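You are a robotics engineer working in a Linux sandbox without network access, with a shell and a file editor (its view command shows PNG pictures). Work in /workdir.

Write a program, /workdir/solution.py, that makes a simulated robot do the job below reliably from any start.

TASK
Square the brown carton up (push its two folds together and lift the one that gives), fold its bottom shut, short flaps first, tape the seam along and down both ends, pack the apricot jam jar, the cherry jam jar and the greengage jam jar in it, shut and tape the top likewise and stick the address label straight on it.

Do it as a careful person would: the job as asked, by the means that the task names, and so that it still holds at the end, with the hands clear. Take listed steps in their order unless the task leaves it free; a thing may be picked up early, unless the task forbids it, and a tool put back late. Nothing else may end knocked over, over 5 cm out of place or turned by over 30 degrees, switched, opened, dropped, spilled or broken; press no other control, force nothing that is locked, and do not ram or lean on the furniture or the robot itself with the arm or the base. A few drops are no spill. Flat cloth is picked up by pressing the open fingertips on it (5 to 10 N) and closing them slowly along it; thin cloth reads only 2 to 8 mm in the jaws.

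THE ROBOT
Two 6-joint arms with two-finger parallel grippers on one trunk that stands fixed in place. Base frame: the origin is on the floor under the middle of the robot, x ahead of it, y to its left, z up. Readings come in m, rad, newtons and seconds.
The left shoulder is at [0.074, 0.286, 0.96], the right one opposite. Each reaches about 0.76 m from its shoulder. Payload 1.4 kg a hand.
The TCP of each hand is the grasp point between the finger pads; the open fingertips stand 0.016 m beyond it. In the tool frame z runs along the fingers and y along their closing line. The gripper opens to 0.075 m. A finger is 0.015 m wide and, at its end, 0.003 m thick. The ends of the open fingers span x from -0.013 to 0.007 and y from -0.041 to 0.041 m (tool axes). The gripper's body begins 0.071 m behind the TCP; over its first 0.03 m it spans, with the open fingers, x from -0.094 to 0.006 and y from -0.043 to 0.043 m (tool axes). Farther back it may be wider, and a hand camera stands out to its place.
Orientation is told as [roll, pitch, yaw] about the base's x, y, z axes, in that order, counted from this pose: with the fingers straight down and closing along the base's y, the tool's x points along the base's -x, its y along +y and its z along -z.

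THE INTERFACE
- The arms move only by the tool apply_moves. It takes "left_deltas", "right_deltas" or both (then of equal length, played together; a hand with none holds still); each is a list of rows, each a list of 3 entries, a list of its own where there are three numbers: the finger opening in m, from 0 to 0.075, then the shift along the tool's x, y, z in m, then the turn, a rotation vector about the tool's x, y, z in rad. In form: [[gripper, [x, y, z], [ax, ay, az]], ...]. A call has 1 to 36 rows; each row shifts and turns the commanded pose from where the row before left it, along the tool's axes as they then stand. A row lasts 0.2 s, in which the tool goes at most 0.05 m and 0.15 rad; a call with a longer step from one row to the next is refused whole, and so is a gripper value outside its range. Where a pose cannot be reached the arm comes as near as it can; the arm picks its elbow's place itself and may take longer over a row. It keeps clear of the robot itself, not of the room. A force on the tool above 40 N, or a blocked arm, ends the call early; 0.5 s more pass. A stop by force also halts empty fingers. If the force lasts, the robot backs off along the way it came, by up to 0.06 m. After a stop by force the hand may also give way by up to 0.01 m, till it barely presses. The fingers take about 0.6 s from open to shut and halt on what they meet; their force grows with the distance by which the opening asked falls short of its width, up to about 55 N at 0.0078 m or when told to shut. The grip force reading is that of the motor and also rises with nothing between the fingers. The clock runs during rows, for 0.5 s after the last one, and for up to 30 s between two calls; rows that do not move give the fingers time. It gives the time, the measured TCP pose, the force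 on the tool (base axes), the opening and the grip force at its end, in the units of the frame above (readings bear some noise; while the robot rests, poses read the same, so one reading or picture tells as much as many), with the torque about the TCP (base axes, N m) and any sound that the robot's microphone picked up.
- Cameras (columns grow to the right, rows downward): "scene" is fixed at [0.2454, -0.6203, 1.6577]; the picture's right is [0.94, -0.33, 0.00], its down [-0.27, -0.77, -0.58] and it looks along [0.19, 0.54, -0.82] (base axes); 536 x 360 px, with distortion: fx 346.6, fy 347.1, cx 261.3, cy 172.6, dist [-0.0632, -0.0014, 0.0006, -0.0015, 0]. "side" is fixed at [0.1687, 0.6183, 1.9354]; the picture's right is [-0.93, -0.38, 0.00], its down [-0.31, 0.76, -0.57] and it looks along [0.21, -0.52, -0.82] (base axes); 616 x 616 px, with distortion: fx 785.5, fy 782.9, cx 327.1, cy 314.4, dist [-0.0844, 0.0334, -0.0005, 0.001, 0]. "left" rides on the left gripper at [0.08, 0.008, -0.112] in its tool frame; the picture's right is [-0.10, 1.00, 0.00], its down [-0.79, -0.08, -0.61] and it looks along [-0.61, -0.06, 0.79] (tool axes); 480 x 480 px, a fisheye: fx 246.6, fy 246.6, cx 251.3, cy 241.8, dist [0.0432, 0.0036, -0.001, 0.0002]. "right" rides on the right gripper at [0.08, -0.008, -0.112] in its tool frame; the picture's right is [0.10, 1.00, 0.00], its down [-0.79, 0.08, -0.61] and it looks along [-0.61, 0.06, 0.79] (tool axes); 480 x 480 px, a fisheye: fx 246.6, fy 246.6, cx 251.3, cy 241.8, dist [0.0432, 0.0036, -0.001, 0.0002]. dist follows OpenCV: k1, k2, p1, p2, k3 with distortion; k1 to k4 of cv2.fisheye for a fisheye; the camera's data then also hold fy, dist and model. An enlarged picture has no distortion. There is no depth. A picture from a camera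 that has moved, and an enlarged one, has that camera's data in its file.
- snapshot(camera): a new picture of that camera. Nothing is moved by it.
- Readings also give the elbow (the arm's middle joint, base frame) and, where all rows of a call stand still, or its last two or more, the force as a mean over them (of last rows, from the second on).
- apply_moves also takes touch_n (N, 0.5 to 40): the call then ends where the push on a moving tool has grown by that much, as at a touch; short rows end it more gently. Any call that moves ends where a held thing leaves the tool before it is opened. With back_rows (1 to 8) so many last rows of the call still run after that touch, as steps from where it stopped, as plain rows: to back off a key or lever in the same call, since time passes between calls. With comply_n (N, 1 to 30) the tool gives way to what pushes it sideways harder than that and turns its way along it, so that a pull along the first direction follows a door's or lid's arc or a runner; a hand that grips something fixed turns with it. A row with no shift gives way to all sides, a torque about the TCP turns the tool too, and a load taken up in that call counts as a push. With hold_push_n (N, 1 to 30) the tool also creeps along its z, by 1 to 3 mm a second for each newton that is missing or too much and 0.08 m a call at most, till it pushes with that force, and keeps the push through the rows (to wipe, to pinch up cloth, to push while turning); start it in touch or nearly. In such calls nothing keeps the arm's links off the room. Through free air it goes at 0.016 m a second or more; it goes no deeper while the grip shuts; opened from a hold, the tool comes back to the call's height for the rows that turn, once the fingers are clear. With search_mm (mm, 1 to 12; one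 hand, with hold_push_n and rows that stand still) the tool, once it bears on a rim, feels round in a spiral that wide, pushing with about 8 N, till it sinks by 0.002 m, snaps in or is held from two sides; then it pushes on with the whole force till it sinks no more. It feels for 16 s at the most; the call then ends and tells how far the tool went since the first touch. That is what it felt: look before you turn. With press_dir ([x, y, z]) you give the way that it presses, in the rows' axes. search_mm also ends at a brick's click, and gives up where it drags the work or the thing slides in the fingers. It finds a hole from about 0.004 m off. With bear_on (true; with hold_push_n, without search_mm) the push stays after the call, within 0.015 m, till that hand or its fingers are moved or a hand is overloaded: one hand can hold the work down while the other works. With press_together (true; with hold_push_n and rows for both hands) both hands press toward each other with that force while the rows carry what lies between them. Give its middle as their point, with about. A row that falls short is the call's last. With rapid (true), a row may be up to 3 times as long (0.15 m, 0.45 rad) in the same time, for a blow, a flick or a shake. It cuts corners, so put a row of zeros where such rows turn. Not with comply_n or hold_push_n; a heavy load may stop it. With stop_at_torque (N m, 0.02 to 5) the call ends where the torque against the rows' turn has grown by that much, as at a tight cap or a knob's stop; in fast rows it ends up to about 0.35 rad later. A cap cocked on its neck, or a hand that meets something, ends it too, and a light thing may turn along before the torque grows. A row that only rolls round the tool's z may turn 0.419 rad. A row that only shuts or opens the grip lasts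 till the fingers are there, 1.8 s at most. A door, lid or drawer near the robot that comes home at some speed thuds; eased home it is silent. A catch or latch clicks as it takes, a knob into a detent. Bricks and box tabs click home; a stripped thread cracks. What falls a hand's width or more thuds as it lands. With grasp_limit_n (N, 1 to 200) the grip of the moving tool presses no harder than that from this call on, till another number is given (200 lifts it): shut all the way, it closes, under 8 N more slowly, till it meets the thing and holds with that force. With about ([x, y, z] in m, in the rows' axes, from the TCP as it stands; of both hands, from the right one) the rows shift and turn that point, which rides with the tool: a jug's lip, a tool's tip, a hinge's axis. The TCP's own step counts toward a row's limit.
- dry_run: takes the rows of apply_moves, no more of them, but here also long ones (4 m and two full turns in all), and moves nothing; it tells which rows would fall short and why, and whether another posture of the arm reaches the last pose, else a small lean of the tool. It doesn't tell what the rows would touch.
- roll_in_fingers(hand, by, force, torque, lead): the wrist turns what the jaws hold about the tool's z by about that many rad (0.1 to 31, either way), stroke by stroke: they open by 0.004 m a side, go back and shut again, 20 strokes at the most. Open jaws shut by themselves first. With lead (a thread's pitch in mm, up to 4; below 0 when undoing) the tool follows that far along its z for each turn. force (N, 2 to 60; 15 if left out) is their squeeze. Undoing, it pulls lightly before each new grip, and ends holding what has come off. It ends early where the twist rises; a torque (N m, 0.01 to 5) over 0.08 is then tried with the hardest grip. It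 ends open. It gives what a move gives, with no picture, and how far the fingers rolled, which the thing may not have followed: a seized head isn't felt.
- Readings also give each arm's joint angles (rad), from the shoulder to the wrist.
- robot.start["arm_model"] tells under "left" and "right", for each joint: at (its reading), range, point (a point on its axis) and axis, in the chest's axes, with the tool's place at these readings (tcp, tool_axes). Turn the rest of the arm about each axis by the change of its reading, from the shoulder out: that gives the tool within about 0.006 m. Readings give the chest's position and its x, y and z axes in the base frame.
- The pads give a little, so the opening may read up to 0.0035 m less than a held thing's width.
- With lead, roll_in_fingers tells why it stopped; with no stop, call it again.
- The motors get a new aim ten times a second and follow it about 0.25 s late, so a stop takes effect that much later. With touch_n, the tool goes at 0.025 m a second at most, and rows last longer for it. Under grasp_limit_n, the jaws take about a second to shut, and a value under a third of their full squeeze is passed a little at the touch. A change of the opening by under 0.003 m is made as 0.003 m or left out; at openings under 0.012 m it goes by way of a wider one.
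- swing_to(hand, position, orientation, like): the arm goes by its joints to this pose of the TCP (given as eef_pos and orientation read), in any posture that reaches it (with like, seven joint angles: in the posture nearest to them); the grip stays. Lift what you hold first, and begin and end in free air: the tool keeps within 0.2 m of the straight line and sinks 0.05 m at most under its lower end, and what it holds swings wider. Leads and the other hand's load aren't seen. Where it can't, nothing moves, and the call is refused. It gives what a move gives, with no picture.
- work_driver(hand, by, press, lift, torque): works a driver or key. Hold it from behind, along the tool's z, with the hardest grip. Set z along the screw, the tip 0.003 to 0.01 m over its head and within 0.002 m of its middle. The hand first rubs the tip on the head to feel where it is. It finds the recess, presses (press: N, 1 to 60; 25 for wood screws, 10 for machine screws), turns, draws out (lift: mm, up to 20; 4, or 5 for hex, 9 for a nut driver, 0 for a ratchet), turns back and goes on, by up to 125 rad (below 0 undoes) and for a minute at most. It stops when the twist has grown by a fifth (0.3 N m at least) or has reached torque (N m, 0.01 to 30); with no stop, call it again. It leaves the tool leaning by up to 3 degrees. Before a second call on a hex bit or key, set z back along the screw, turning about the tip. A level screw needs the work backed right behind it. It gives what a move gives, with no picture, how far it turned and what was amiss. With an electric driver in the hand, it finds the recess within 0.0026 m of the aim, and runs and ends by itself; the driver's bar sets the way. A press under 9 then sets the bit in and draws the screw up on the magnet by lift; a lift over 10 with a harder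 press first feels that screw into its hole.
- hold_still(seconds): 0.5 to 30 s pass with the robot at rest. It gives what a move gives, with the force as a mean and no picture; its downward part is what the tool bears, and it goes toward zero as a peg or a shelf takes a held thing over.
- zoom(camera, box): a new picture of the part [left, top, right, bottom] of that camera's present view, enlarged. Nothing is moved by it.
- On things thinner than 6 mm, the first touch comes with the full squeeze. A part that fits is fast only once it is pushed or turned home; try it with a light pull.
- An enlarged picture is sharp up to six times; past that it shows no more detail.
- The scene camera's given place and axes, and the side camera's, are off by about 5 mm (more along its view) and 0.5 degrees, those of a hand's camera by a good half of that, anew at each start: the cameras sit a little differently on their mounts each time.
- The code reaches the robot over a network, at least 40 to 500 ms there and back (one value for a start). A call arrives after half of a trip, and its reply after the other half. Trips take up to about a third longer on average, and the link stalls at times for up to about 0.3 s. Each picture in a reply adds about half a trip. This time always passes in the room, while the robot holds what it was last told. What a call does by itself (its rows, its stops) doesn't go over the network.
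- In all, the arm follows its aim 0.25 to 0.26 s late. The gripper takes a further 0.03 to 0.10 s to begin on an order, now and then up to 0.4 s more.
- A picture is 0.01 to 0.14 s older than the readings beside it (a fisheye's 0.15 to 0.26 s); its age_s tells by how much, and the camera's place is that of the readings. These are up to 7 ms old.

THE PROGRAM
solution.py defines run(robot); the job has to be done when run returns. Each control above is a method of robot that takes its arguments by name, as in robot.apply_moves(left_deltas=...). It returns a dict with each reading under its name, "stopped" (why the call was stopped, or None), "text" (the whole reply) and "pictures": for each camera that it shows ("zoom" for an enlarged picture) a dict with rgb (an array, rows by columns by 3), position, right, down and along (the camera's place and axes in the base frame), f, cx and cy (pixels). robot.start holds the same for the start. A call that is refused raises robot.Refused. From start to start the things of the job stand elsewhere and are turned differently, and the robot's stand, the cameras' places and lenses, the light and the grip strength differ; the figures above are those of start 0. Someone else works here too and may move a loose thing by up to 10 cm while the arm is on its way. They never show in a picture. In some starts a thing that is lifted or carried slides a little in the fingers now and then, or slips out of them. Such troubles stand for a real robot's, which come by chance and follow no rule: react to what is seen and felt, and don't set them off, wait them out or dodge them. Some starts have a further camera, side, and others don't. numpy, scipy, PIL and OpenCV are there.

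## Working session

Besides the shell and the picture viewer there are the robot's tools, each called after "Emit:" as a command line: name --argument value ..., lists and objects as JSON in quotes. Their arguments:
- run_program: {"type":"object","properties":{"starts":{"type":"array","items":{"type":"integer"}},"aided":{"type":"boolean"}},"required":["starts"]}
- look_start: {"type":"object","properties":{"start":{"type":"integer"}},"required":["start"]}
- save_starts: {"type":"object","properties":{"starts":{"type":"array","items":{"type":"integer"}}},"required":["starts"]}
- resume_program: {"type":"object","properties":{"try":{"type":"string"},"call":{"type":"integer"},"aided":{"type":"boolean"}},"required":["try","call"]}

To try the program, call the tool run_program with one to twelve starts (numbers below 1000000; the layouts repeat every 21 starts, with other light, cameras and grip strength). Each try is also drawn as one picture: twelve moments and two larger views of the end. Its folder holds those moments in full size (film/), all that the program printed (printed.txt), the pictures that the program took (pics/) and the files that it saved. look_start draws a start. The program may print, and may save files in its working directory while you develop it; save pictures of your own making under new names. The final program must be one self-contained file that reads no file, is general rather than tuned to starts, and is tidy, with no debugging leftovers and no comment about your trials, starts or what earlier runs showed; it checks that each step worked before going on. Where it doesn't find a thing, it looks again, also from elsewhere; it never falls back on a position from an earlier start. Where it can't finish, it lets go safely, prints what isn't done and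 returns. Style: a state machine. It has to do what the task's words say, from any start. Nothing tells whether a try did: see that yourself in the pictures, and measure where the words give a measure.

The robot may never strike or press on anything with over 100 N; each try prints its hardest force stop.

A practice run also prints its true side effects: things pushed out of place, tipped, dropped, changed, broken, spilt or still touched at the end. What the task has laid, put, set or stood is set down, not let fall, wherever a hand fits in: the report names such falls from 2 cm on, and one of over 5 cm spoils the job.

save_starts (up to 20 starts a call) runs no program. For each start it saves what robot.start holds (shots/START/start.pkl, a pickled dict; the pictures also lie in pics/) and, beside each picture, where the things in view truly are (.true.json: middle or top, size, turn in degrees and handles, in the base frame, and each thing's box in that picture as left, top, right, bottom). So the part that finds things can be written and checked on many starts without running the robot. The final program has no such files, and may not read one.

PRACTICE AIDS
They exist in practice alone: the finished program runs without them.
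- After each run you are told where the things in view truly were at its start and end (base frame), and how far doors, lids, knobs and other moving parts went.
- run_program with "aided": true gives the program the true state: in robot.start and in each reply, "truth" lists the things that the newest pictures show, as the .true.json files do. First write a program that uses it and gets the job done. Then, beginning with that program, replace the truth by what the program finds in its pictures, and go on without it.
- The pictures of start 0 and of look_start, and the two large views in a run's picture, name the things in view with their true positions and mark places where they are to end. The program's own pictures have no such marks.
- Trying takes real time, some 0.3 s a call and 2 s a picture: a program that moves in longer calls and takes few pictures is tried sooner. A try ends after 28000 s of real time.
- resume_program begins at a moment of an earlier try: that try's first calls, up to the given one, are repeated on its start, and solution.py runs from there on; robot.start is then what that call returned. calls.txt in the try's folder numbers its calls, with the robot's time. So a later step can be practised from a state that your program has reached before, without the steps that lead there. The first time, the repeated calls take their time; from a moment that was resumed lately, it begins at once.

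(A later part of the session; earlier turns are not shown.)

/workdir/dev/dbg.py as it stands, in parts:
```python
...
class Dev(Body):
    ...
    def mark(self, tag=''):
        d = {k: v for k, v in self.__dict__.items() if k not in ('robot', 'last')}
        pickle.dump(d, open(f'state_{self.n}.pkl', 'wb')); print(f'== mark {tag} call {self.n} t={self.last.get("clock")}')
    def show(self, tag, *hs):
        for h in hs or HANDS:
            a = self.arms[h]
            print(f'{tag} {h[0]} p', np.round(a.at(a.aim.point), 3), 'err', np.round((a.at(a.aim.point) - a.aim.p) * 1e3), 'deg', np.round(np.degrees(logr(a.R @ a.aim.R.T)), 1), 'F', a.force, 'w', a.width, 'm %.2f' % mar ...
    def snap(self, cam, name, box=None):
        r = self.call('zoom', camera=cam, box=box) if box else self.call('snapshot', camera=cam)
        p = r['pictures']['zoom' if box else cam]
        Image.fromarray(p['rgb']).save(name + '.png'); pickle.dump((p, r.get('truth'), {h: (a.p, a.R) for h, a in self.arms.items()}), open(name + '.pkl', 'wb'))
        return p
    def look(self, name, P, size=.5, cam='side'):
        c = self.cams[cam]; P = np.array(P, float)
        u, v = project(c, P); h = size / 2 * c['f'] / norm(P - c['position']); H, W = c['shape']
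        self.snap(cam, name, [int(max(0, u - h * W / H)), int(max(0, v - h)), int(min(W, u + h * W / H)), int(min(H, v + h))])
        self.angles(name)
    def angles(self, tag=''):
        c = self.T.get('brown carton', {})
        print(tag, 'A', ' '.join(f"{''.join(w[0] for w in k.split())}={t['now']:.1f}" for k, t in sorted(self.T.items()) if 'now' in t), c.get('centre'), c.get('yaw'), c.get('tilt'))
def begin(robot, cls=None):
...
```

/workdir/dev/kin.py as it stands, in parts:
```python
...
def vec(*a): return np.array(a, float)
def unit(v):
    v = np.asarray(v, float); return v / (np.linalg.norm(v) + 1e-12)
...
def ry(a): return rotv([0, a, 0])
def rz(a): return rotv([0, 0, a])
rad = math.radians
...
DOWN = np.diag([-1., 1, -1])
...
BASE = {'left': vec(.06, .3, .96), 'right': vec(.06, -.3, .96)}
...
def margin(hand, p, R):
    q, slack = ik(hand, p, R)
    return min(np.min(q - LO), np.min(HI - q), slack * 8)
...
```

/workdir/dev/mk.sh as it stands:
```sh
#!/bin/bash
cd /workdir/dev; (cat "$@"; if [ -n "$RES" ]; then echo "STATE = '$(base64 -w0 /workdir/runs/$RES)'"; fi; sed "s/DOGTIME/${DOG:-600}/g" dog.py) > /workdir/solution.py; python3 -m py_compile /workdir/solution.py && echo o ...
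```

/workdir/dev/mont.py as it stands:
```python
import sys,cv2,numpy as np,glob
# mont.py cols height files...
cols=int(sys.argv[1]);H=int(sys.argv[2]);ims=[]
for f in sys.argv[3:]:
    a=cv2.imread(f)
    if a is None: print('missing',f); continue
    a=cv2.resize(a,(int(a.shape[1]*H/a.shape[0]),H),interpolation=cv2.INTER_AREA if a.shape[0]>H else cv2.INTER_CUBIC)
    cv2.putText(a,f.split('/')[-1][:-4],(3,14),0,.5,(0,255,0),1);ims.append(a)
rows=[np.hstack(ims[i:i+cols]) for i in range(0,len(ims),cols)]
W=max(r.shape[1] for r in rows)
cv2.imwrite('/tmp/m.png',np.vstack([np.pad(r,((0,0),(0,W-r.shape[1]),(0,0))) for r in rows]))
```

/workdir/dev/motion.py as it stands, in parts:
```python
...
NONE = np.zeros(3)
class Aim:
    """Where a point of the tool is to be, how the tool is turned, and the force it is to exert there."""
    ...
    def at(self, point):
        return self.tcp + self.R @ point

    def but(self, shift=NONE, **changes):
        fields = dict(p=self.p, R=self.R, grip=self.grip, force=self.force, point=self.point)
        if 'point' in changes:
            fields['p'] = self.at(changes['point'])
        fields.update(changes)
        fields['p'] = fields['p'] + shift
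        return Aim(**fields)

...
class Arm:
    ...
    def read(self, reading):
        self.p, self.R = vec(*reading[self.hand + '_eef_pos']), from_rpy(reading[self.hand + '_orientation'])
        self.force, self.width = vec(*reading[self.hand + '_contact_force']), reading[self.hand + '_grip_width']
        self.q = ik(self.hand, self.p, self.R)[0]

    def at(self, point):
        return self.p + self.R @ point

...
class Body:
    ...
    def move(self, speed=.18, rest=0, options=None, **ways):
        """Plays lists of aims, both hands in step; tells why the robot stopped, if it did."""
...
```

View /tmp/m.png

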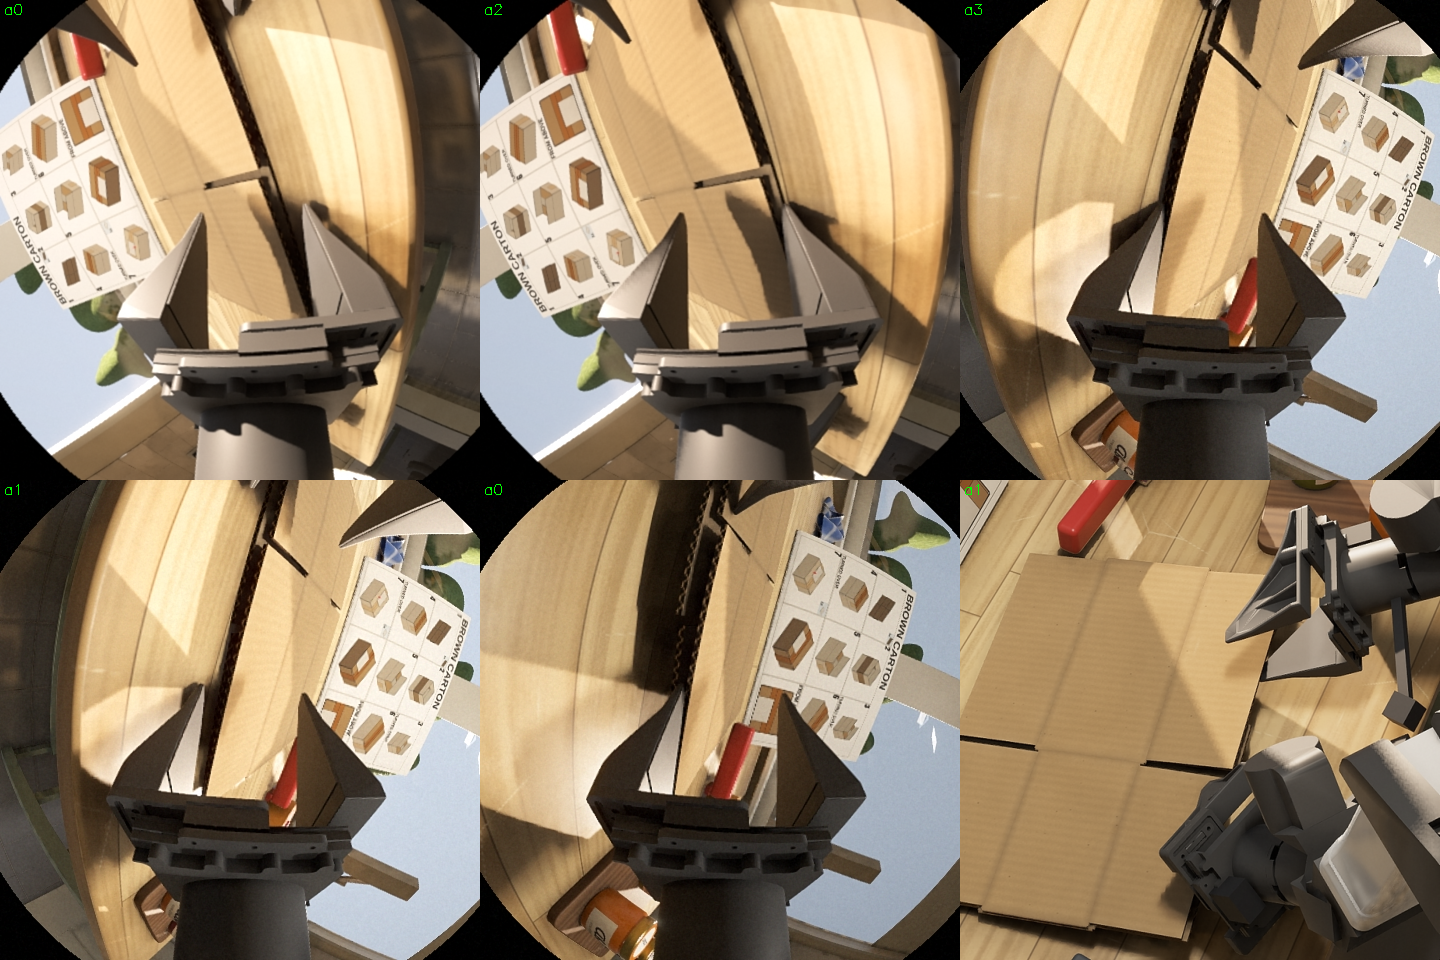

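```bash
cd /workdir/dev; cat > /tmp/lay.py <<'EOF'
import json,glob,numpy as np,cv2,math,pickle
im=np.full((4*330,5*400,3),255,np.uint8)
for s in range(20):
    T={}
    for f in glob.glob(f'/workdir/shots/{s}/pics/*.true.json'):
        for t in json.load(open(f))['things']: T[t['name']]=t
    S=pickle.load(open(f'/workdir/shots/{s}/start.pkl','rb'))
    ox,oy=(s%5)*400+200,(s//5)*330+325
    px=lambda p:(int(ox-p[1]*350),int(oy-p[0]*350))
    def box(c,sz,yaw,col):
        a=math.radians(yaw);e=np.array([math.cos(a),math.sin(a)]);n=np.array([-e[1],e[0]])
        P=[np.array(c[:2])+e*sz[0]/2*i+n*sz[1]/2*j for i,j in((1,1),(1,-1),(-1,-1),(-1,1))]
        cv2.polylines(im,[np.array([px(p) for p in P])],True,col,1,cv2.LINE_AA)
    for x in (.3,.5,.7): cv2.line(im,px((x,.55)),px((x,-.55)),(220,220,220))
    for y in (-.3,0,.3): cv2.line(im,px((0,y)),px((.9,y)),(220,220,220))
    for y in (-.3,.3): cv2.circle(im,px((.06,y)),4,(0,0,0),-1)
    c=T['brown carton'];a=math.radians(c['yaw']);box(np.array(c['centre'][:2])+.075*np.array([math.cos(a),math.sin(a)]),(.36,.248),c['yaw'],(0,80,160))
    for k,t in T.items():
        if 'size' in t and 'centre' in t and not k.startswith('brown'): box(t['centre'],t['size'],t['yaw'],(0,0,255) if 'gun' in k else (160,60,0))
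    cv2.putText(im,f"{s} {'side' if 'side' in S['pictures'] else ''} {np.round(S['pictures']['scene']['position'],2)}",(ox-190,oy-305),0,.45,(0,0,0))
cv2.imwrite('/tmp/m.png',im)
EOF
timeout 60 python3 /tmp/lay.py
cat > /tmp/j4.py <<'EOF'
exec(open('/workdir/dev/kin.py').read())
for z in (.743,.78,.82):
  print('z',z)
  for r in (.34,.38,.42,.46,.5,.54):
    best=0
    for t in np.arange(.5,1.7,.02):
        R=ry(-t)@rz(-math.pi/2)@DOWN; p=BASE['right']*[1,1,0]+vec(r,0,z)-R@vec(0,-.033,.016)
        if margin('right',p,R)>.06: best=t
    print('  r',r,'max tilt %.2f'%best)
for z in (.75,.84,.92,1.0):
  s=''
  for r in (.46,.5,.54,.58,.62,.66,.7):
    for t in np.arange(0,1.7,.02):
        R=ry(-t)@DOWN; p=BASE['right']*[1,1,0]+vec(r,0,z)-R@vec(0,0,.016)
        if margin('right',p,R)>.1: s+=f' {r}:{t:.2f}';break
  print('z',z,'min tilt',s)
EOF
timeout 60 python3 /tmp/j4.py
```

```text
z 0.743
  r 0.34 max tilt 1.00
  r 0.38 max tilt 1.08
  r 0.42 max tilt 1.14
  r 0.46 max tilt 1.22
  r 0.5 max tilt 1.30
  r 0.54 max tilt 1.38
z 0.78
  r 0.34 max tilt 1.08
  r 0.38 max tilt 1.14
  r 0.42 max tilt 1.20
  r 0.46 max tilt 1.28
  r 0.5 max tilt 1.34
  r 0.54 max tilt 1.42
z 0.82
  r 0.34 max tilt 1.18
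  r 0.38 max tilt 1.22
  r 0.42 max tilt 1.28
  r 0.46 max tilt 1.34
  r 0.5 max tilt 1.40
  r 0.54 max tilt 1.46
z 0.75 min tilt  0.46:0.00 0.5:0.10 0.54:0.26 0.58:0.40 0.62:0.56 0.66:0.72 0.7:0.92
z 0.84 min tilt  0.46:0.00 0.5:0.16 0.54:0.32 0.58:0.46 0.62:0.62 0.66:0.78 0.7:0.94
z 0.92 min tilt  0.46:0.14 0.5:0.28 0.54:0.42 0.58:0.56 0.62:0.70 0.66:0.86 0.7:1.02
z 1.0 min tilt  0.46:0.32 0.5:0.44 0.54:0.58 0.58:0.70 0.62:0.84 0.66:0.98 0.7:1.14Traceback (most recent call last):
  File "/tmp/lay.py", line 17, in <module>
    c=T['brown carton'];a=math.radians(c['yaw']);box(np.array(c['centre'][:2])+.075*np.array([math.cos(a),math.sin(a)]),(.36,.248),c['yaw'],(0,80,160))
      ~^^^^^^^^^^^^^^^^
KeyError: 'brown carton'
```

View /tmp/m.png

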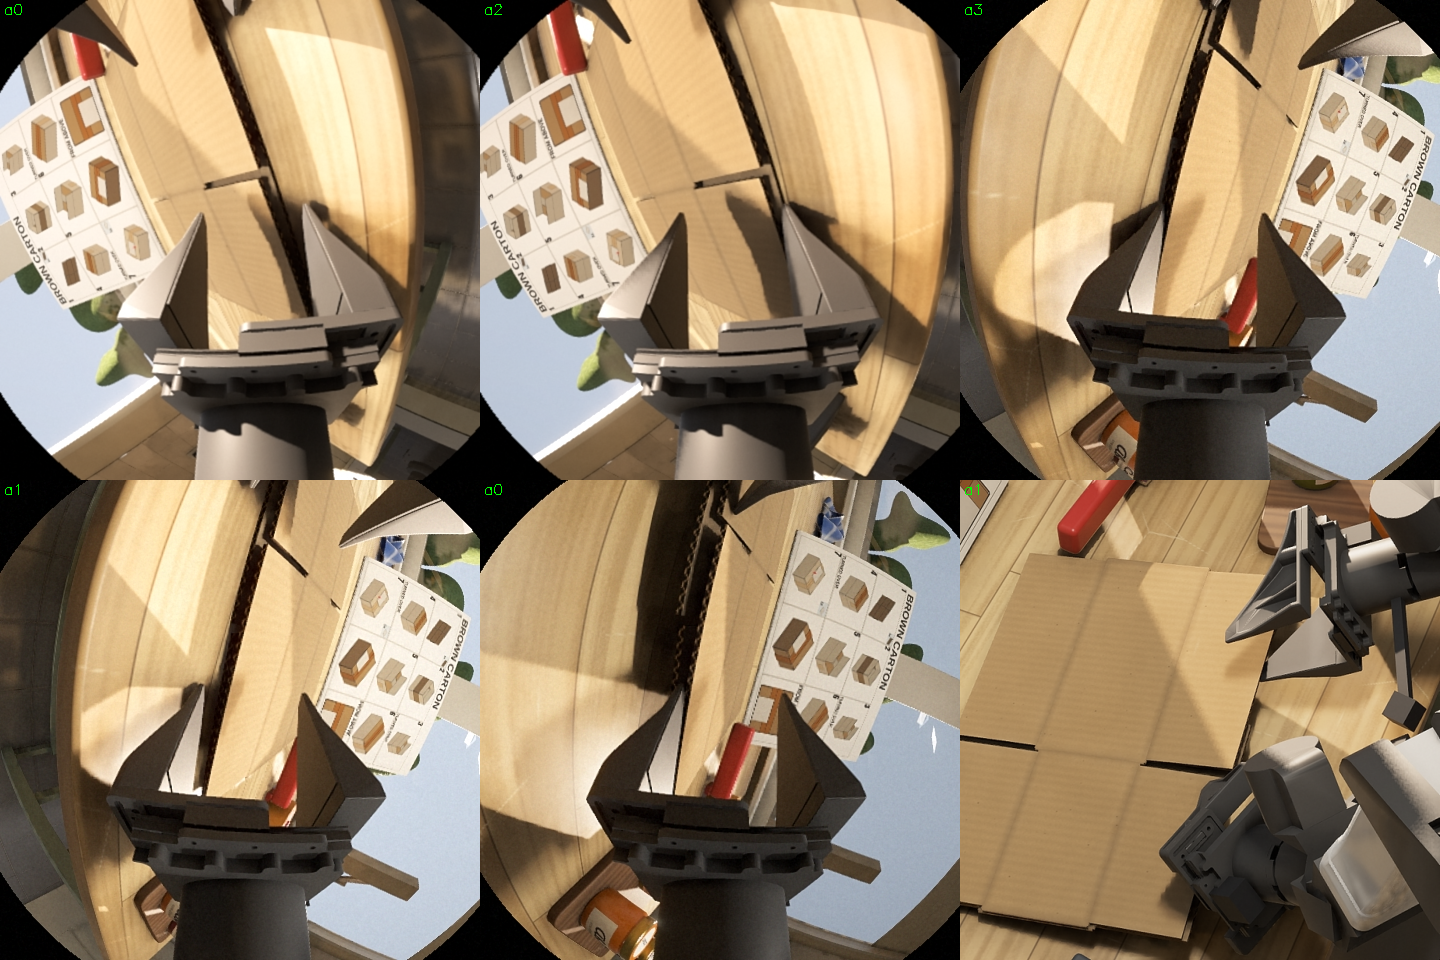

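```bash
cd /workdir/dev; python3 - <<'EOF'
s=open('/tmp/lay.py').read()
s=s.replace("    c=T['brown carton'];a=","    if 'brown carton' not in T:\n        t=T['brown carton back wall'];y=math.atan2(t['axis'][1],t['axis'][0])+math.pi/2;T['brown carton']={'centre':np.array(t['centre'][:2])-.15*np.array([math.cos(y),math.sin(y)]),'yaw':math.degrees(y)}\n    c=T['brown carton'];a=")
open('/tmp/lay.py','w').write(s)
EOF
timeout 60 python3 /tmp/lay.py
```

```text
Traceback (most recent call last):
  File "/tmp/lay.py", line 18, in <module>
    t=T['brown carton back wall'];y=math.atan2(t['axis'][1],t['axis'][0])+math.pi/2;T['brown carton']={'centre':np.array(t['centre'][:2])-.15*np.array([math.cos(y),math.sin(y)]),'yaw':math.degrees(y)}
      ~^^^^^^^^^^^^^^^^^^^^^^^^^^
KeyError: 'brown carton back wall'
```

View /tmp/m.png

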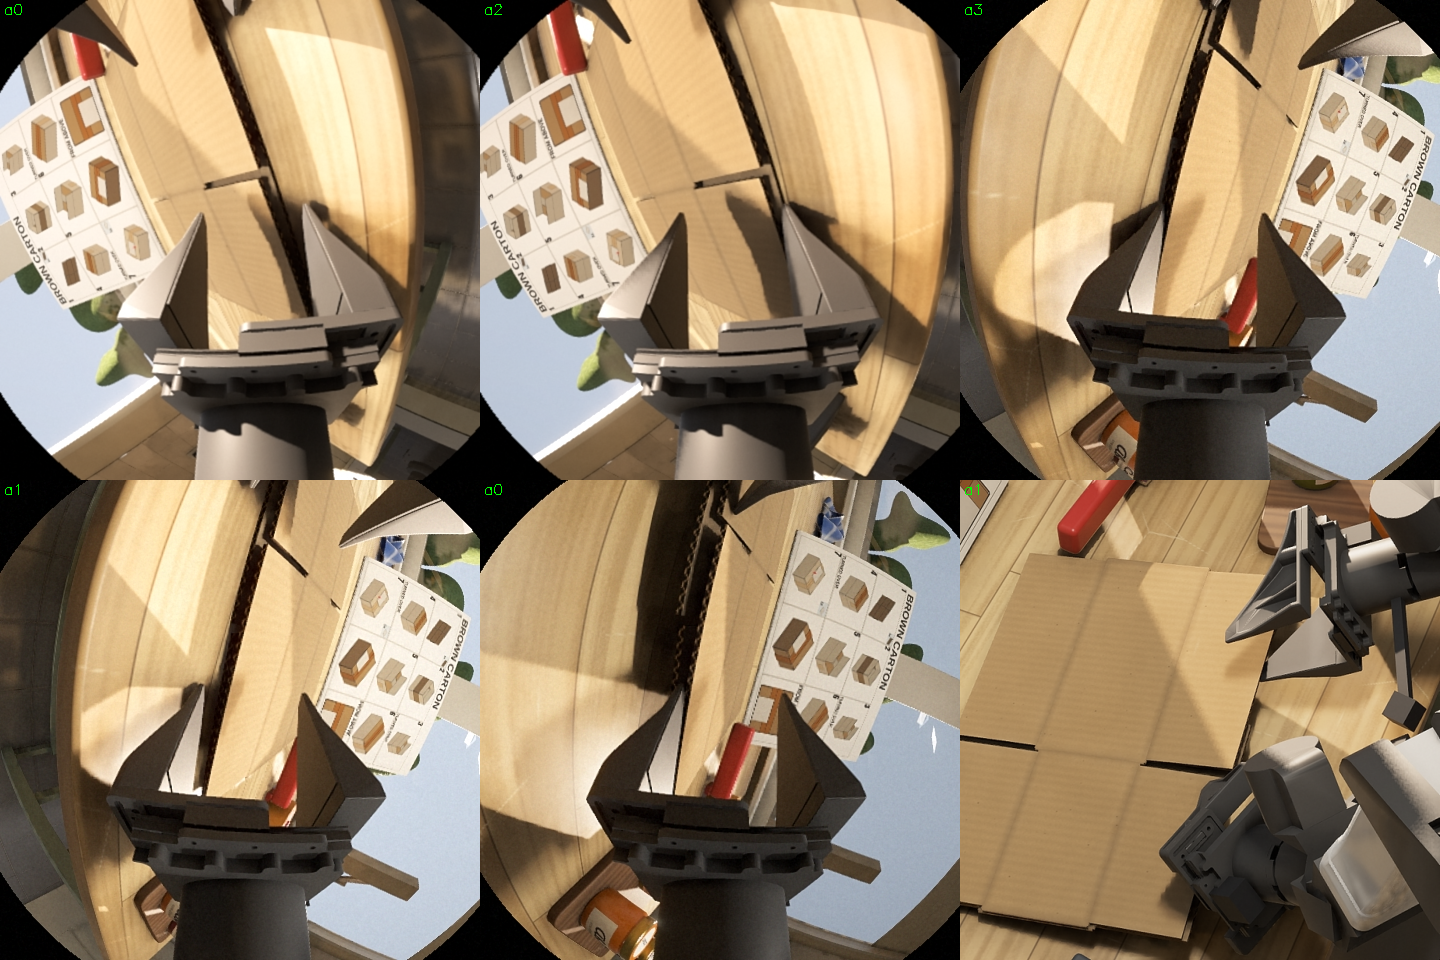

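```bash
cd /workdir/dev; python3 - <<'EOF'
s=open('/tmp/lay.py').read()
i=s.index("    if 'brown carton' not in T"); j=s.index("    c=T['brown carton'];a=")
s=s[:i]+s[j:].replace("    c=T['brown carton'];a=","    if 'brown carton' in T: c=T['brown carton'];a=")
open('/tmp/lay.py','w').write(s)
EOF
timeout 60 python3 /tmp/lay.py && echo fine
```

```text
fine
```

View /tmp/m.png

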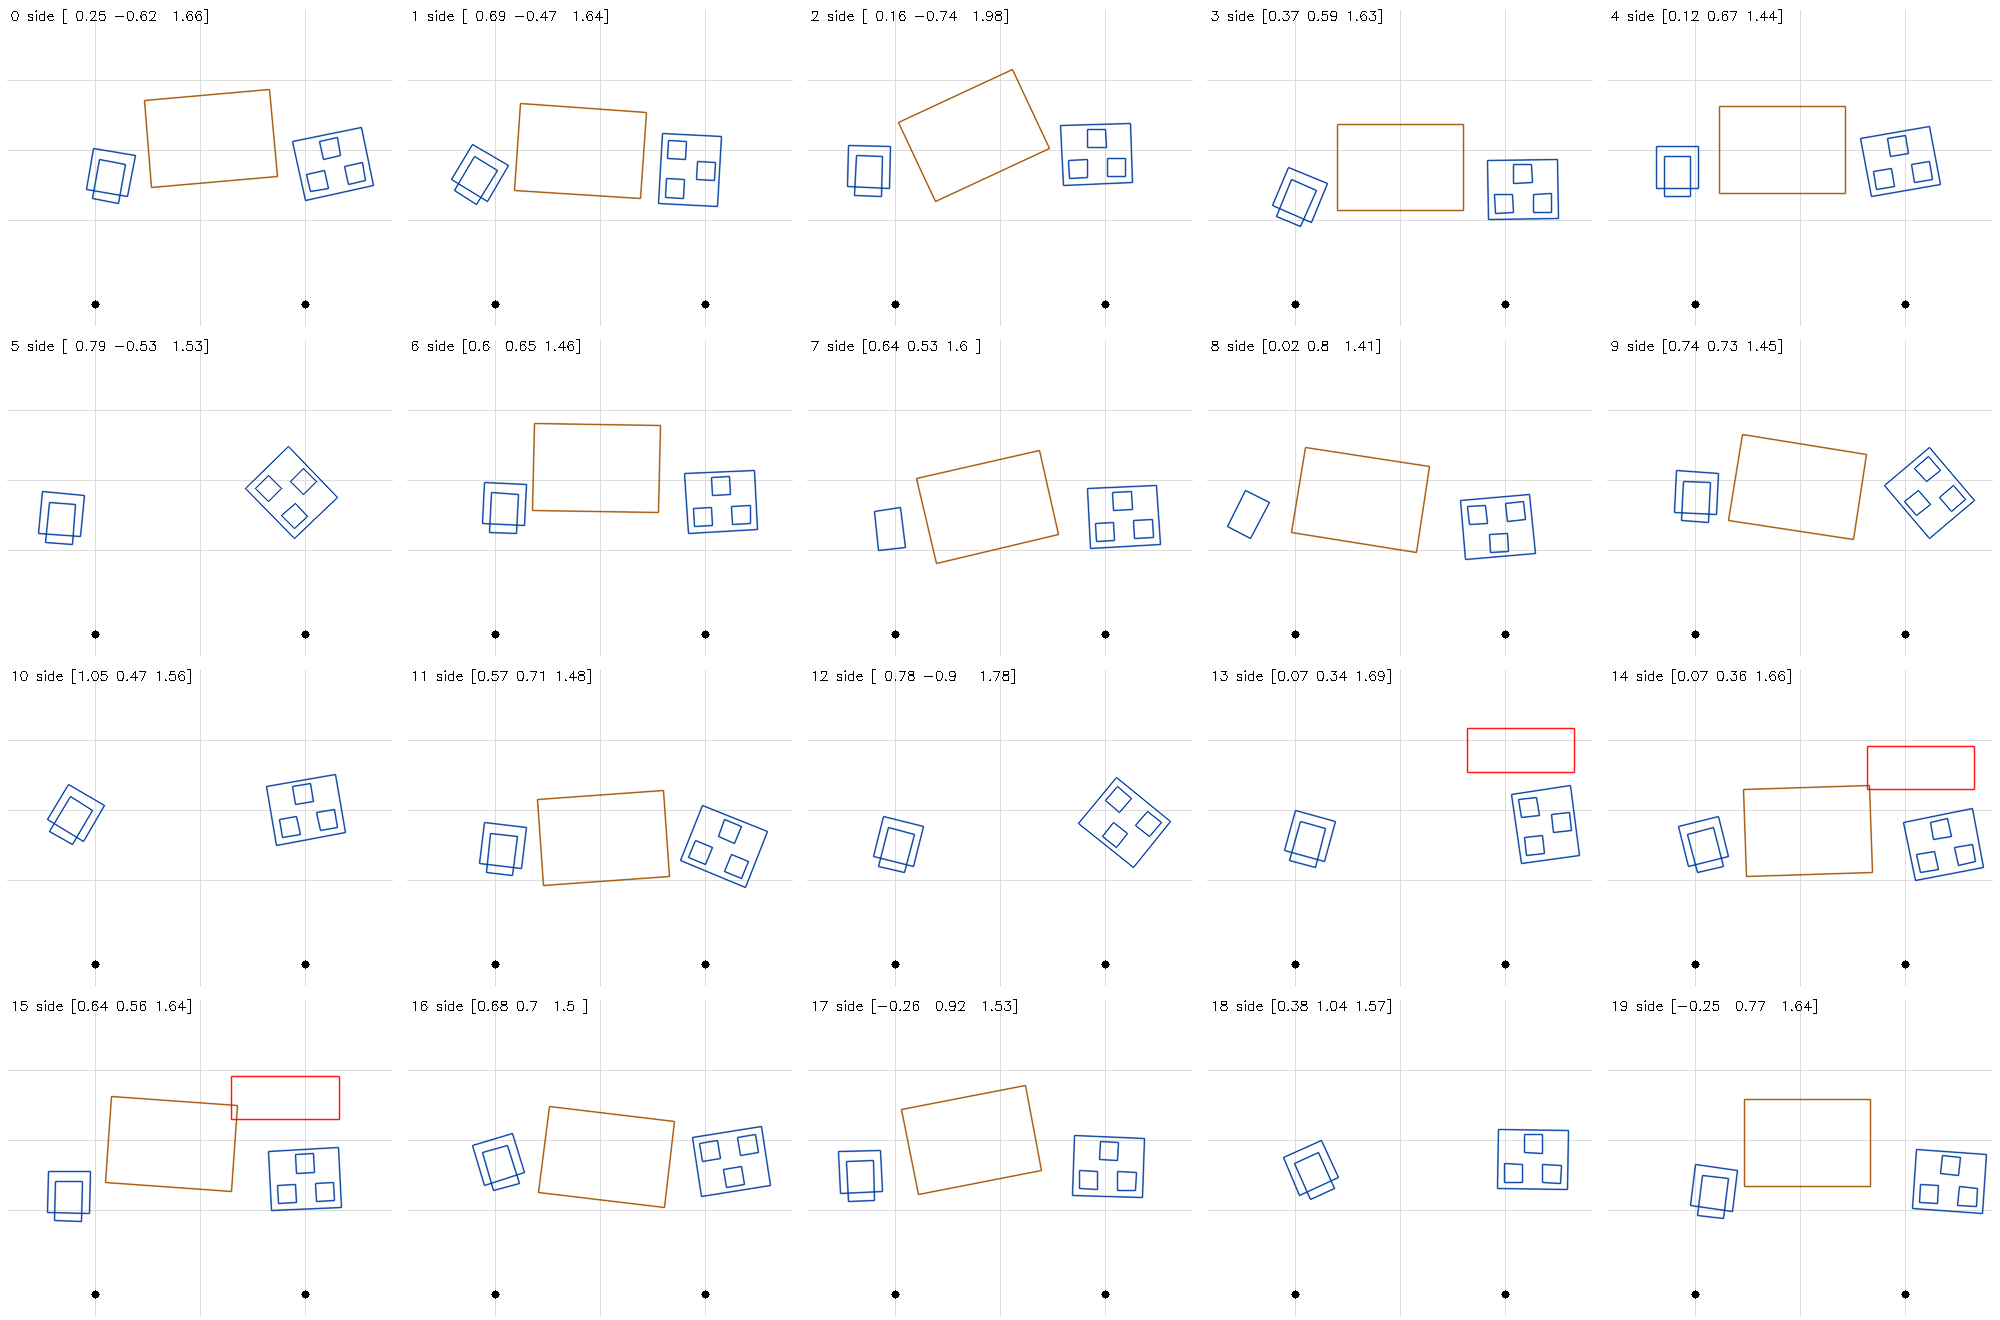

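```bash
cd /workdir/dev; cat > e1.py <<'EOF'
def run(robot):
    b = begin(robot); T = b.T
    def geo():
        T = b.T; c = vec(*T['brown carton']['centre']); yaw = rad(T['brown carton']['yaw']); c[2] = .74
        e = vec(math.cos(yaw), math.sin(yaw), 0); Q = rz(yaw + math.pi/2)
        return c - e*.105, e, -Q @ X, Q
    A, e, n, Q = geo()
    P = lambda s, d, z: A + e*s + n*d + Z*z
    g = .06
    RR = lambda t: Q @ rz(.3) @ ry(-t) @ rz(-math.pi/2) @ DOWN
    RL = lambda t: Q @ rz(-.35) @ ry(-t) @ DOWN
    z0 = [0, 0]
    R = lambda d, z, f=NONE, t=.95, s=.245: Aim(P(s, d, z + z0[1]), RR(t), g, f, vec(-.003, -g/2-.003, .016))
    L = lambda z, f=NONE: Aim(P(.2, -.10, z), RL(.8), .04, f, vec(.005, 0, .016))
    b.move(left=[L(.15).but(by_joints=True), L(.03)], right=[R(.145, .15).but(by_joints=True), R(.145, .02)]); b.show('above')
    b.move(left=L(.008, -Z*5), right=R(.145, -.003, -Z*2), speed=.05); b.show('down'); b.angles()
    z0[1] = b.right.at(b.right.aim.point)[2] - .74
    b.move(right=R(.14, .003), speed=.04); b.show('hover', 'right')
    b.move(right=R(.116, .002, -n*2), speed=.04); b.show('in'); b.angles()
    b.mark()
    b.move(right=R(.116, .025, -n*2 + Z*.5, t=1.05), speed=.04); b.show('up'); b.angles()
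    b.snap('right', 'a0')
    b.move(right=R(.10, .04, -n*2 + Z*.5, t=1.15), speed=.04); b.show('in'); b.angles()
    b.move(right=R(.085, .04, -n*2 + Z*.5, t=1.15), speed=.04); b.show('in'); b.angles()
    b.snap('right', 'a1'); b.look('a2', P(.2, .05, .03), .4); b.mark()
EOF
DOG=200 ./mk.sh kin.py motion.py dbg.py e1.py; timeout 60 python3 mock.py
```

```text
ok
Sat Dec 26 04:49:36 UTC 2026
!!! MARGIN line 320 run left (-0.04190642024730007, array([0.58, 1.31, 0.24, 0.82, 1.8 , 0.23]), array([ 0.626, -0.04 ,  0.895]))
== mark  call 4 t=9.0
== mark  call 10 t=13.7
wall 0 s
sim time 13.7
```

```bash
cd /workdir/dev; sed -i 's/L(.15).but(by_joints=True), L(.03)/L(.12).but(n*.05, by_joints=True), L(.03)/' e1.py; DOG=200 ./mk.sh kin.py motion.py dbg.py e1.py; timeout 60 python3 mock.py
```

```text
ok
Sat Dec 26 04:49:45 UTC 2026
== mark  call 4 t=8.8
== mark  call 10 t=13.5
wall 1 s
sim time 13.5
```

Emit:
run_program --starts '[0]' --aided true

```text
start 0: the program ran to its end; ended at 14 s after 10 calls; force stops 0; side effects: parcel back bottom is still touched; parcel back top is still touched; picture: runs/029_start0/film.png
truly, at the start (base frame, m): brown carton middle [0.526, 0.044, 0.742], turned -85.0 degrees; apricot jam jar middle [0.411, -0.336, 0.782], turned -78.0 degrees; brown carton inside top [0.484, 0.04, 0.819], turned -85.0 degrees; cherry jam jar middle [0.433, -0.443, 0.782], turned -78.0 degrees; greengage jam jar middle [0.505, -0.372, 0.782], turned -78.0 degrees; address label middle [0.41, 0.26, 0.815], turned -100.0 degrees; brown carton left bottom flap middle [0.441, 0.066, 0.749], turned to 0.0 degrees (shut 90.0, open 0.0); brown carton front bottom flap middle [0.44, 0.036, 0.742], turned to 0.0 degrees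 (shut 90.0, open 0.0); label feeder middle [0.436, 0.255, 0.777], turned -100.0 degrees; jam board middle [0.461, -0.381, 0.746], turned -78.0 degrees; brown carton back bottom flap middle [0.454, -0.113, 0.751], turned to 0.0 degrees (shut 90.0, open 0.0); brown carton left wall middle [0.523, 0.074, 0.749], turned to 2.0 degrees (shut 90.0, open 0.0); brown carton right bottom flap middle [0.46, -0.143, 0.744], turned to -0.0 degrees (shut 90.0, open 0.0); brown carton back wall middle [0.54, -0.106, 0.751], turned to 178.0 degrees (shut 90.0, open 0.0); brown carton left top flap middle [0.605, 0.081, 0.749], turned to 0.0 degrees (shut 90.0, open 0.0); brown carton front top flap middle [0.612, 0.052, 0.742], turned to 0.0 degrees (shut 90.0, open 0.0)
truly, at the end (base frame, m): brown carton middle [0.55, 0.046, 0.753], turned -84.0 degrees; apricot jam jar middle [0.411, -0.336, 0.782], turned -78.0 degrees; brown carton inside top [0.516, 0.042, 0.834], turned -84.0 degrees; cherry jam jar middle [0.433, -0.443, 0.782], turned -78.0 degrees; greengage jam jar middle [0.505, -0.372, 0.782], turned -78.0 degrees; address label middle [0.41, 0.26, 0.815], turned -100.0 degrees; brown carton back bottom flap middle [0.48, -0.111, 0.771], turned to -3.7 degrees (shut 90.0, open 0.0); brown carton back top flap middle [0.651, -0.094, 0.752], turned to -1.3 degrees (shut 90.0, open 0.0); brown carton right bottom flap middle [0.486, -0.141, 0.761], turned to -0.1 degrees (shut 90.0, open 0.0); brown carton back wall middle [0.565, -0.103, 0.76], turned to 178.0 degrees (shut 90.0, open 0.0); brown carton front top flap middle [0.635, 0.055, 0.746], turned to 2.0 degrees (shut 90.0, open 0.0); brown carton left top flap middle [0.629, 0.084, 0.753], turned to -1.5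 degrees (shut 90.0, open 0.0); brown carton left wall middle [0.547, 0.076, 0.76], turned to 2.0 degrees (shut 90.0, open 0.0); brown carton front bottom flap middle [0.464, 0.038, 0.762], turned to -0.0 degrees (shut 90.0, open 0.0); brown carton left bottom flap middle [0.466, 0.068, 0.768], turned to 0.0 degrees (shut 90.0, open 0.0); carton leaflet middle [0.86, -0.043, 0.873], turned -88.0 degrees
truly, parts that move: brown carton left bottom flap turns from 90 (shut) to 0 (open) degrees: 0 at the start, 0 to 0 on the way, 0 at the end; brown carton front bottom flap turns from 90 (shut) to 0 (open) degrees: 0 at the start, 0 to 0 on the way, -0 at the end; brown carton back bottom flap turns from 90 (shut) to 0 (open) degrees: 0 at the start, -3.7 to 0.1 on the way, -3.7 at the end; brown carton left wall turns from 90 (shut) to 0 (open) degrees: 2 at the start, 2 to 2 on the way, 2 at the end; brown carton right bottom flap turns from 90 (shut) to 0 (open) degrees: -0 at the start, -0.1 to -0 on the way, -0.1 at the end; brown carton back wall turns from 90 (shut) to 0 (open) degrees: 178 at the start, 178 to 178 on the way, 178 at the end; brown carton left top flap turns from 90 (shut) to 0 (open) degrees: 0 at the start, -1.5 to 0 on the way, -1.5 at the end; brown carton front top flap turns from 90 (shut) to 0 (open) degrees: 0 at the start, 0 to 2 on the way, 2 at the end
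above l p [ 0.634 -0.041  0.771] err [-0.  1.  1.] deg [-0.2  0.3  0.2] F [-3.7  1.5  0. ] w 0.04 m 0.10
above r p [ 0.39  -0.111  0.75 ] err [ -3.  -3. -10.] deg [-1.1  1.7 -0.3] F [-0.6 -1.5  0.9] w 0.06 m 0.36
down l p [ 0.634 -0.042  0.752] err [ 1. -0.  4.] deg [-0.3 -0.2 -0.3] F [ 0.2 -0.1  5.9] w 0.04 m 0.10
down r p [ 0.391 -0.11   0.73 ] err [-3. -2. -7.] deg [-0.6  1.1 -0.4] F [-8.3 -5.9 10.7] w 0.06 m 0.37
 A bbf=0.0 btf=0.5 bw=178.0 fbf=-0.0 ftf=0.1 lbf=0.0 ltf=0.0 lw=2.0 rbf=-0.0 [0.529, 0.044, 0.742] -85.0 0
hover r p [ 0.395 -0.11   0.731] err [-4. -2. -3.] deg [-0.2  0.5 -0.4] F [-2.6 -0.6  2.1] w 0.06 m 0.37
in l p [ 0.636 -0.043  0.752] err [ 2. -1.  4.] deg [-0.4 -0.6 -0.4] F [-1.1  0.6  6.9] w 0.04 m 0.10
in r p [ 0.424 -0.104  0.733] err [1. 1. 1.] deg [ 0.1 -0.3  0. ] F [-4.1 -1.7  2.4] w 0.06 m 0.45
 A bbf=0.1 btf=0.6 bw=178.0 fbf=-0.0 ftf=0.1 lbf=0.0 ltf=0.0 lw=2.0 rbf=-0.1 [0.53, 0.044, 0.742] -85.0 0
== mark  call 4 t=8.7
up l p [ 0.638 -0.044  0.753] err [ 4. -2.  5.] deg [-0.8 -1.1 -0.5] F [0.  0.4 6.1] w 0.04 m 0.10
up r p [ 0.425 -0.106  0.756] err [ 2. -0.  1.] deg [ 0.1 -0.2 -0.1] F [ 0.8  1.6 -2.9] w 0.06 m 0.30
 A bbf=-2.4 btf=-0.0 bw=178.0 fbf=-0.0 ftf=0.7 lbf=0.0 ltf=-0.3 lw=2.0 rbf=-0.1 [0.53, 0.043, 0.751] -85.0 4
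in l p [ 0.64  -0.045  0.754] err [ 6. -3.  6.] deg [-1.  -1.4 -0.5] F [-0.4  1.3  6.6] w 0.04 m 0.10
in r p [ 0.433 -0.105  0.762] err [-6. -1. -8.] deg [-0.7  2.1  0.4] F [-4.2 -1.   0.1] w 0.0603 m 0.18
 A bbf=-2.5 btf=-0.6 bw=178.0 fbf=-0.0 ftf=1.3 lbf=0.0 ltf=-0.8 lw=2.0 rbf=-0.1 [0.536, 0.044, 0.755] -85.0 6
in l p [ 0.64  -0.045  0.755] err [ 6. -3.  7.] deg [-1.1 -1.7 -0.5] F [-1.  -0.4  5.8] w 0.04 m 0.10
in r p [ 0.449 -0.104  0.762] err [-5. -1. -8.] deg [-0.8  1.7  0.3] F [-4.3 -0.2 -0.8] w 0.0603 m 0.23
 A bbf=-3.7 btf=-1.3 bw=178.0 fbf=-0.0 ftf=2.0 lbf=0.0 ltf=-1.5 lw=2.0 rbf=-0.1 [0.55, 0.046, 0.753] -84.0 6
a2 A bbf=-3.7 btf=-1.3 bw=178.0 fbf=-0.0 ftf=2.0 lbf=0.0 ltf=-1.5 lw=2.0 rbf=-0.1 [0.55, 0.046, 0.753] -84.0 6
== mark  call 10 t=None
wall 33 s
```

```bash
cd /workdir; python3 dev/mont.py 3 480 runs/029_start0/a0.png runs/029_start0/a1.png runs/029_start0/a2.png && echo fine
```

```text
fine
```

View /tmp/m.png

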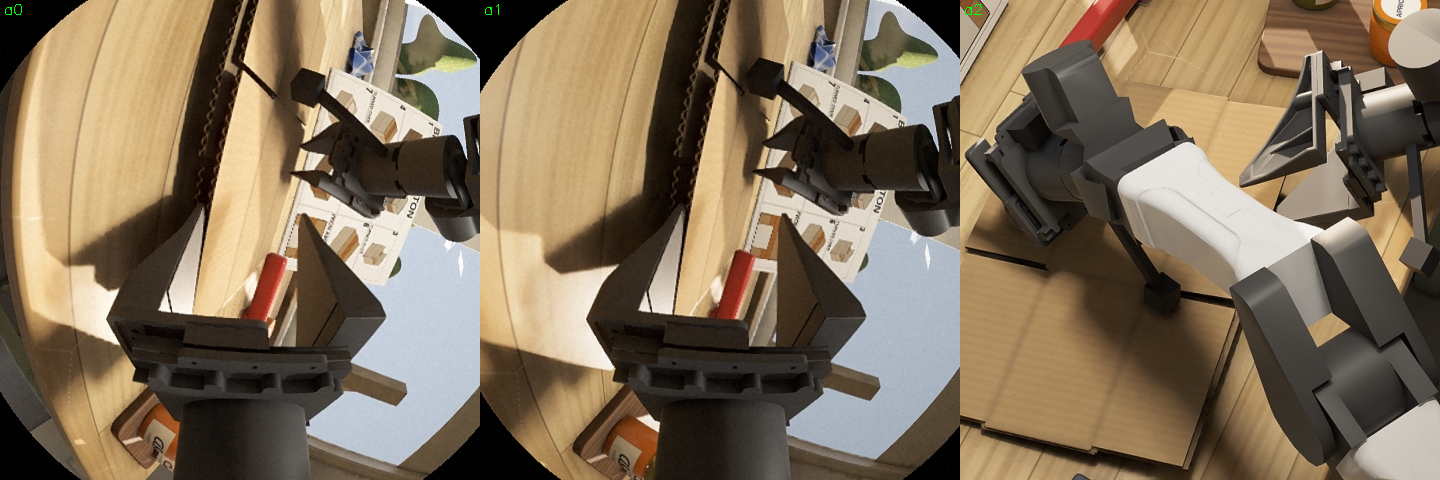

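```bash
cd /workdir/dev; cat > e1.py <<'EOF'
def run(robot):
    b = begin(robot); T = b.T
    def geo():
        T = b.T; c = vec(*T['brown carton']['centre']); yaw = rad(T['brown carton']['yaw']); c[2] = .74
        e = vec(math.cos(yaw), math.sin(yaw), 0); Q = rz(yaw + math.pi/2)
        return c - e*.105, e, -Q @ X, Q
    A, e, n, Q = geo()
    P = lambda s, d, z: A + e*s + n*d + Z*z
    g = .06
    RR = lambda t: Q @ rz(.3) @ ry(-t) @ rz(-math.pi/2) @ DOWN
    RL = lambda t: Q @ rz(-.45) @ ry(-t) @ rz(-.9) @ DOWN
    z0 = [0, 0]
    R = lambda d, z, f=NONE, t=.95, s=.235: Aim(P(s, d, z + z0[1]), RR(t), g, f, vec(-.003, -g/2-.003, .016))
    L = lambda z, f=NONE: Aim(P(.14, -.145, z), RL(.85), 0, f, vec(.003, 0, .016))
    b.move(left=[L(.12).but(n*.05, by_joints=True), L(.04)], right=[R(.145, .15).but(by_joints=True), R(.145, .025)]); b.show('above')
    b.move(left=L(0, -Z*7), right=R(.145, -.003, -Z*1), speed=.05); b.show('down'); b.angles()
    z0[1] = b.right.at(b.right.aim.point)[2] - .74
    b.move(right=R(.14, .004), speed=.04); b.show('hover', 'right')
    u = unit(-n - e*.35)
    b.move(right=R(.108, .003, u*2), left=L(0, -Z*7 - u*2), speed=.04); b.show('in'); b.angles()
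    b.mark()
    b.move(right=[R(.108, .025, u*2 + Z*.5, t=1.05), R(.10, .07, u*2 + Z*.5, t=1.2)], speed=.04); b.show('up'); b.angles()
    b.snap('right', 'a0')
    b.move(right=R(.08, .065, u*3 + Z*1, t=1.2, s=.225), left=L(0, -Z*7 - u*3), speed=.04); b.show('in'); b.angles()
    b.move(right=R(.055, .06, u*4 + Z*1, t=1.2, s=.215), left=L(0, -Z*7 - u*4), speed=.04); b.show('in'); b.angles()
    b.snap('right', 'a1'); b.look('a2', P(.2, .05, .03), .4); b.mark()
EOF
DOG=200 ./mk.sh kin.py motion.py dbg.py e1.py; timeout 60 python3 mock.py
```

```text
ok
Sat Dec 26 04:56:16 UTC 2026
== mark  call 4 t=9.2
== mark  call 10 t=15.3
wall 0 s
sim time 15.299999999999999
```

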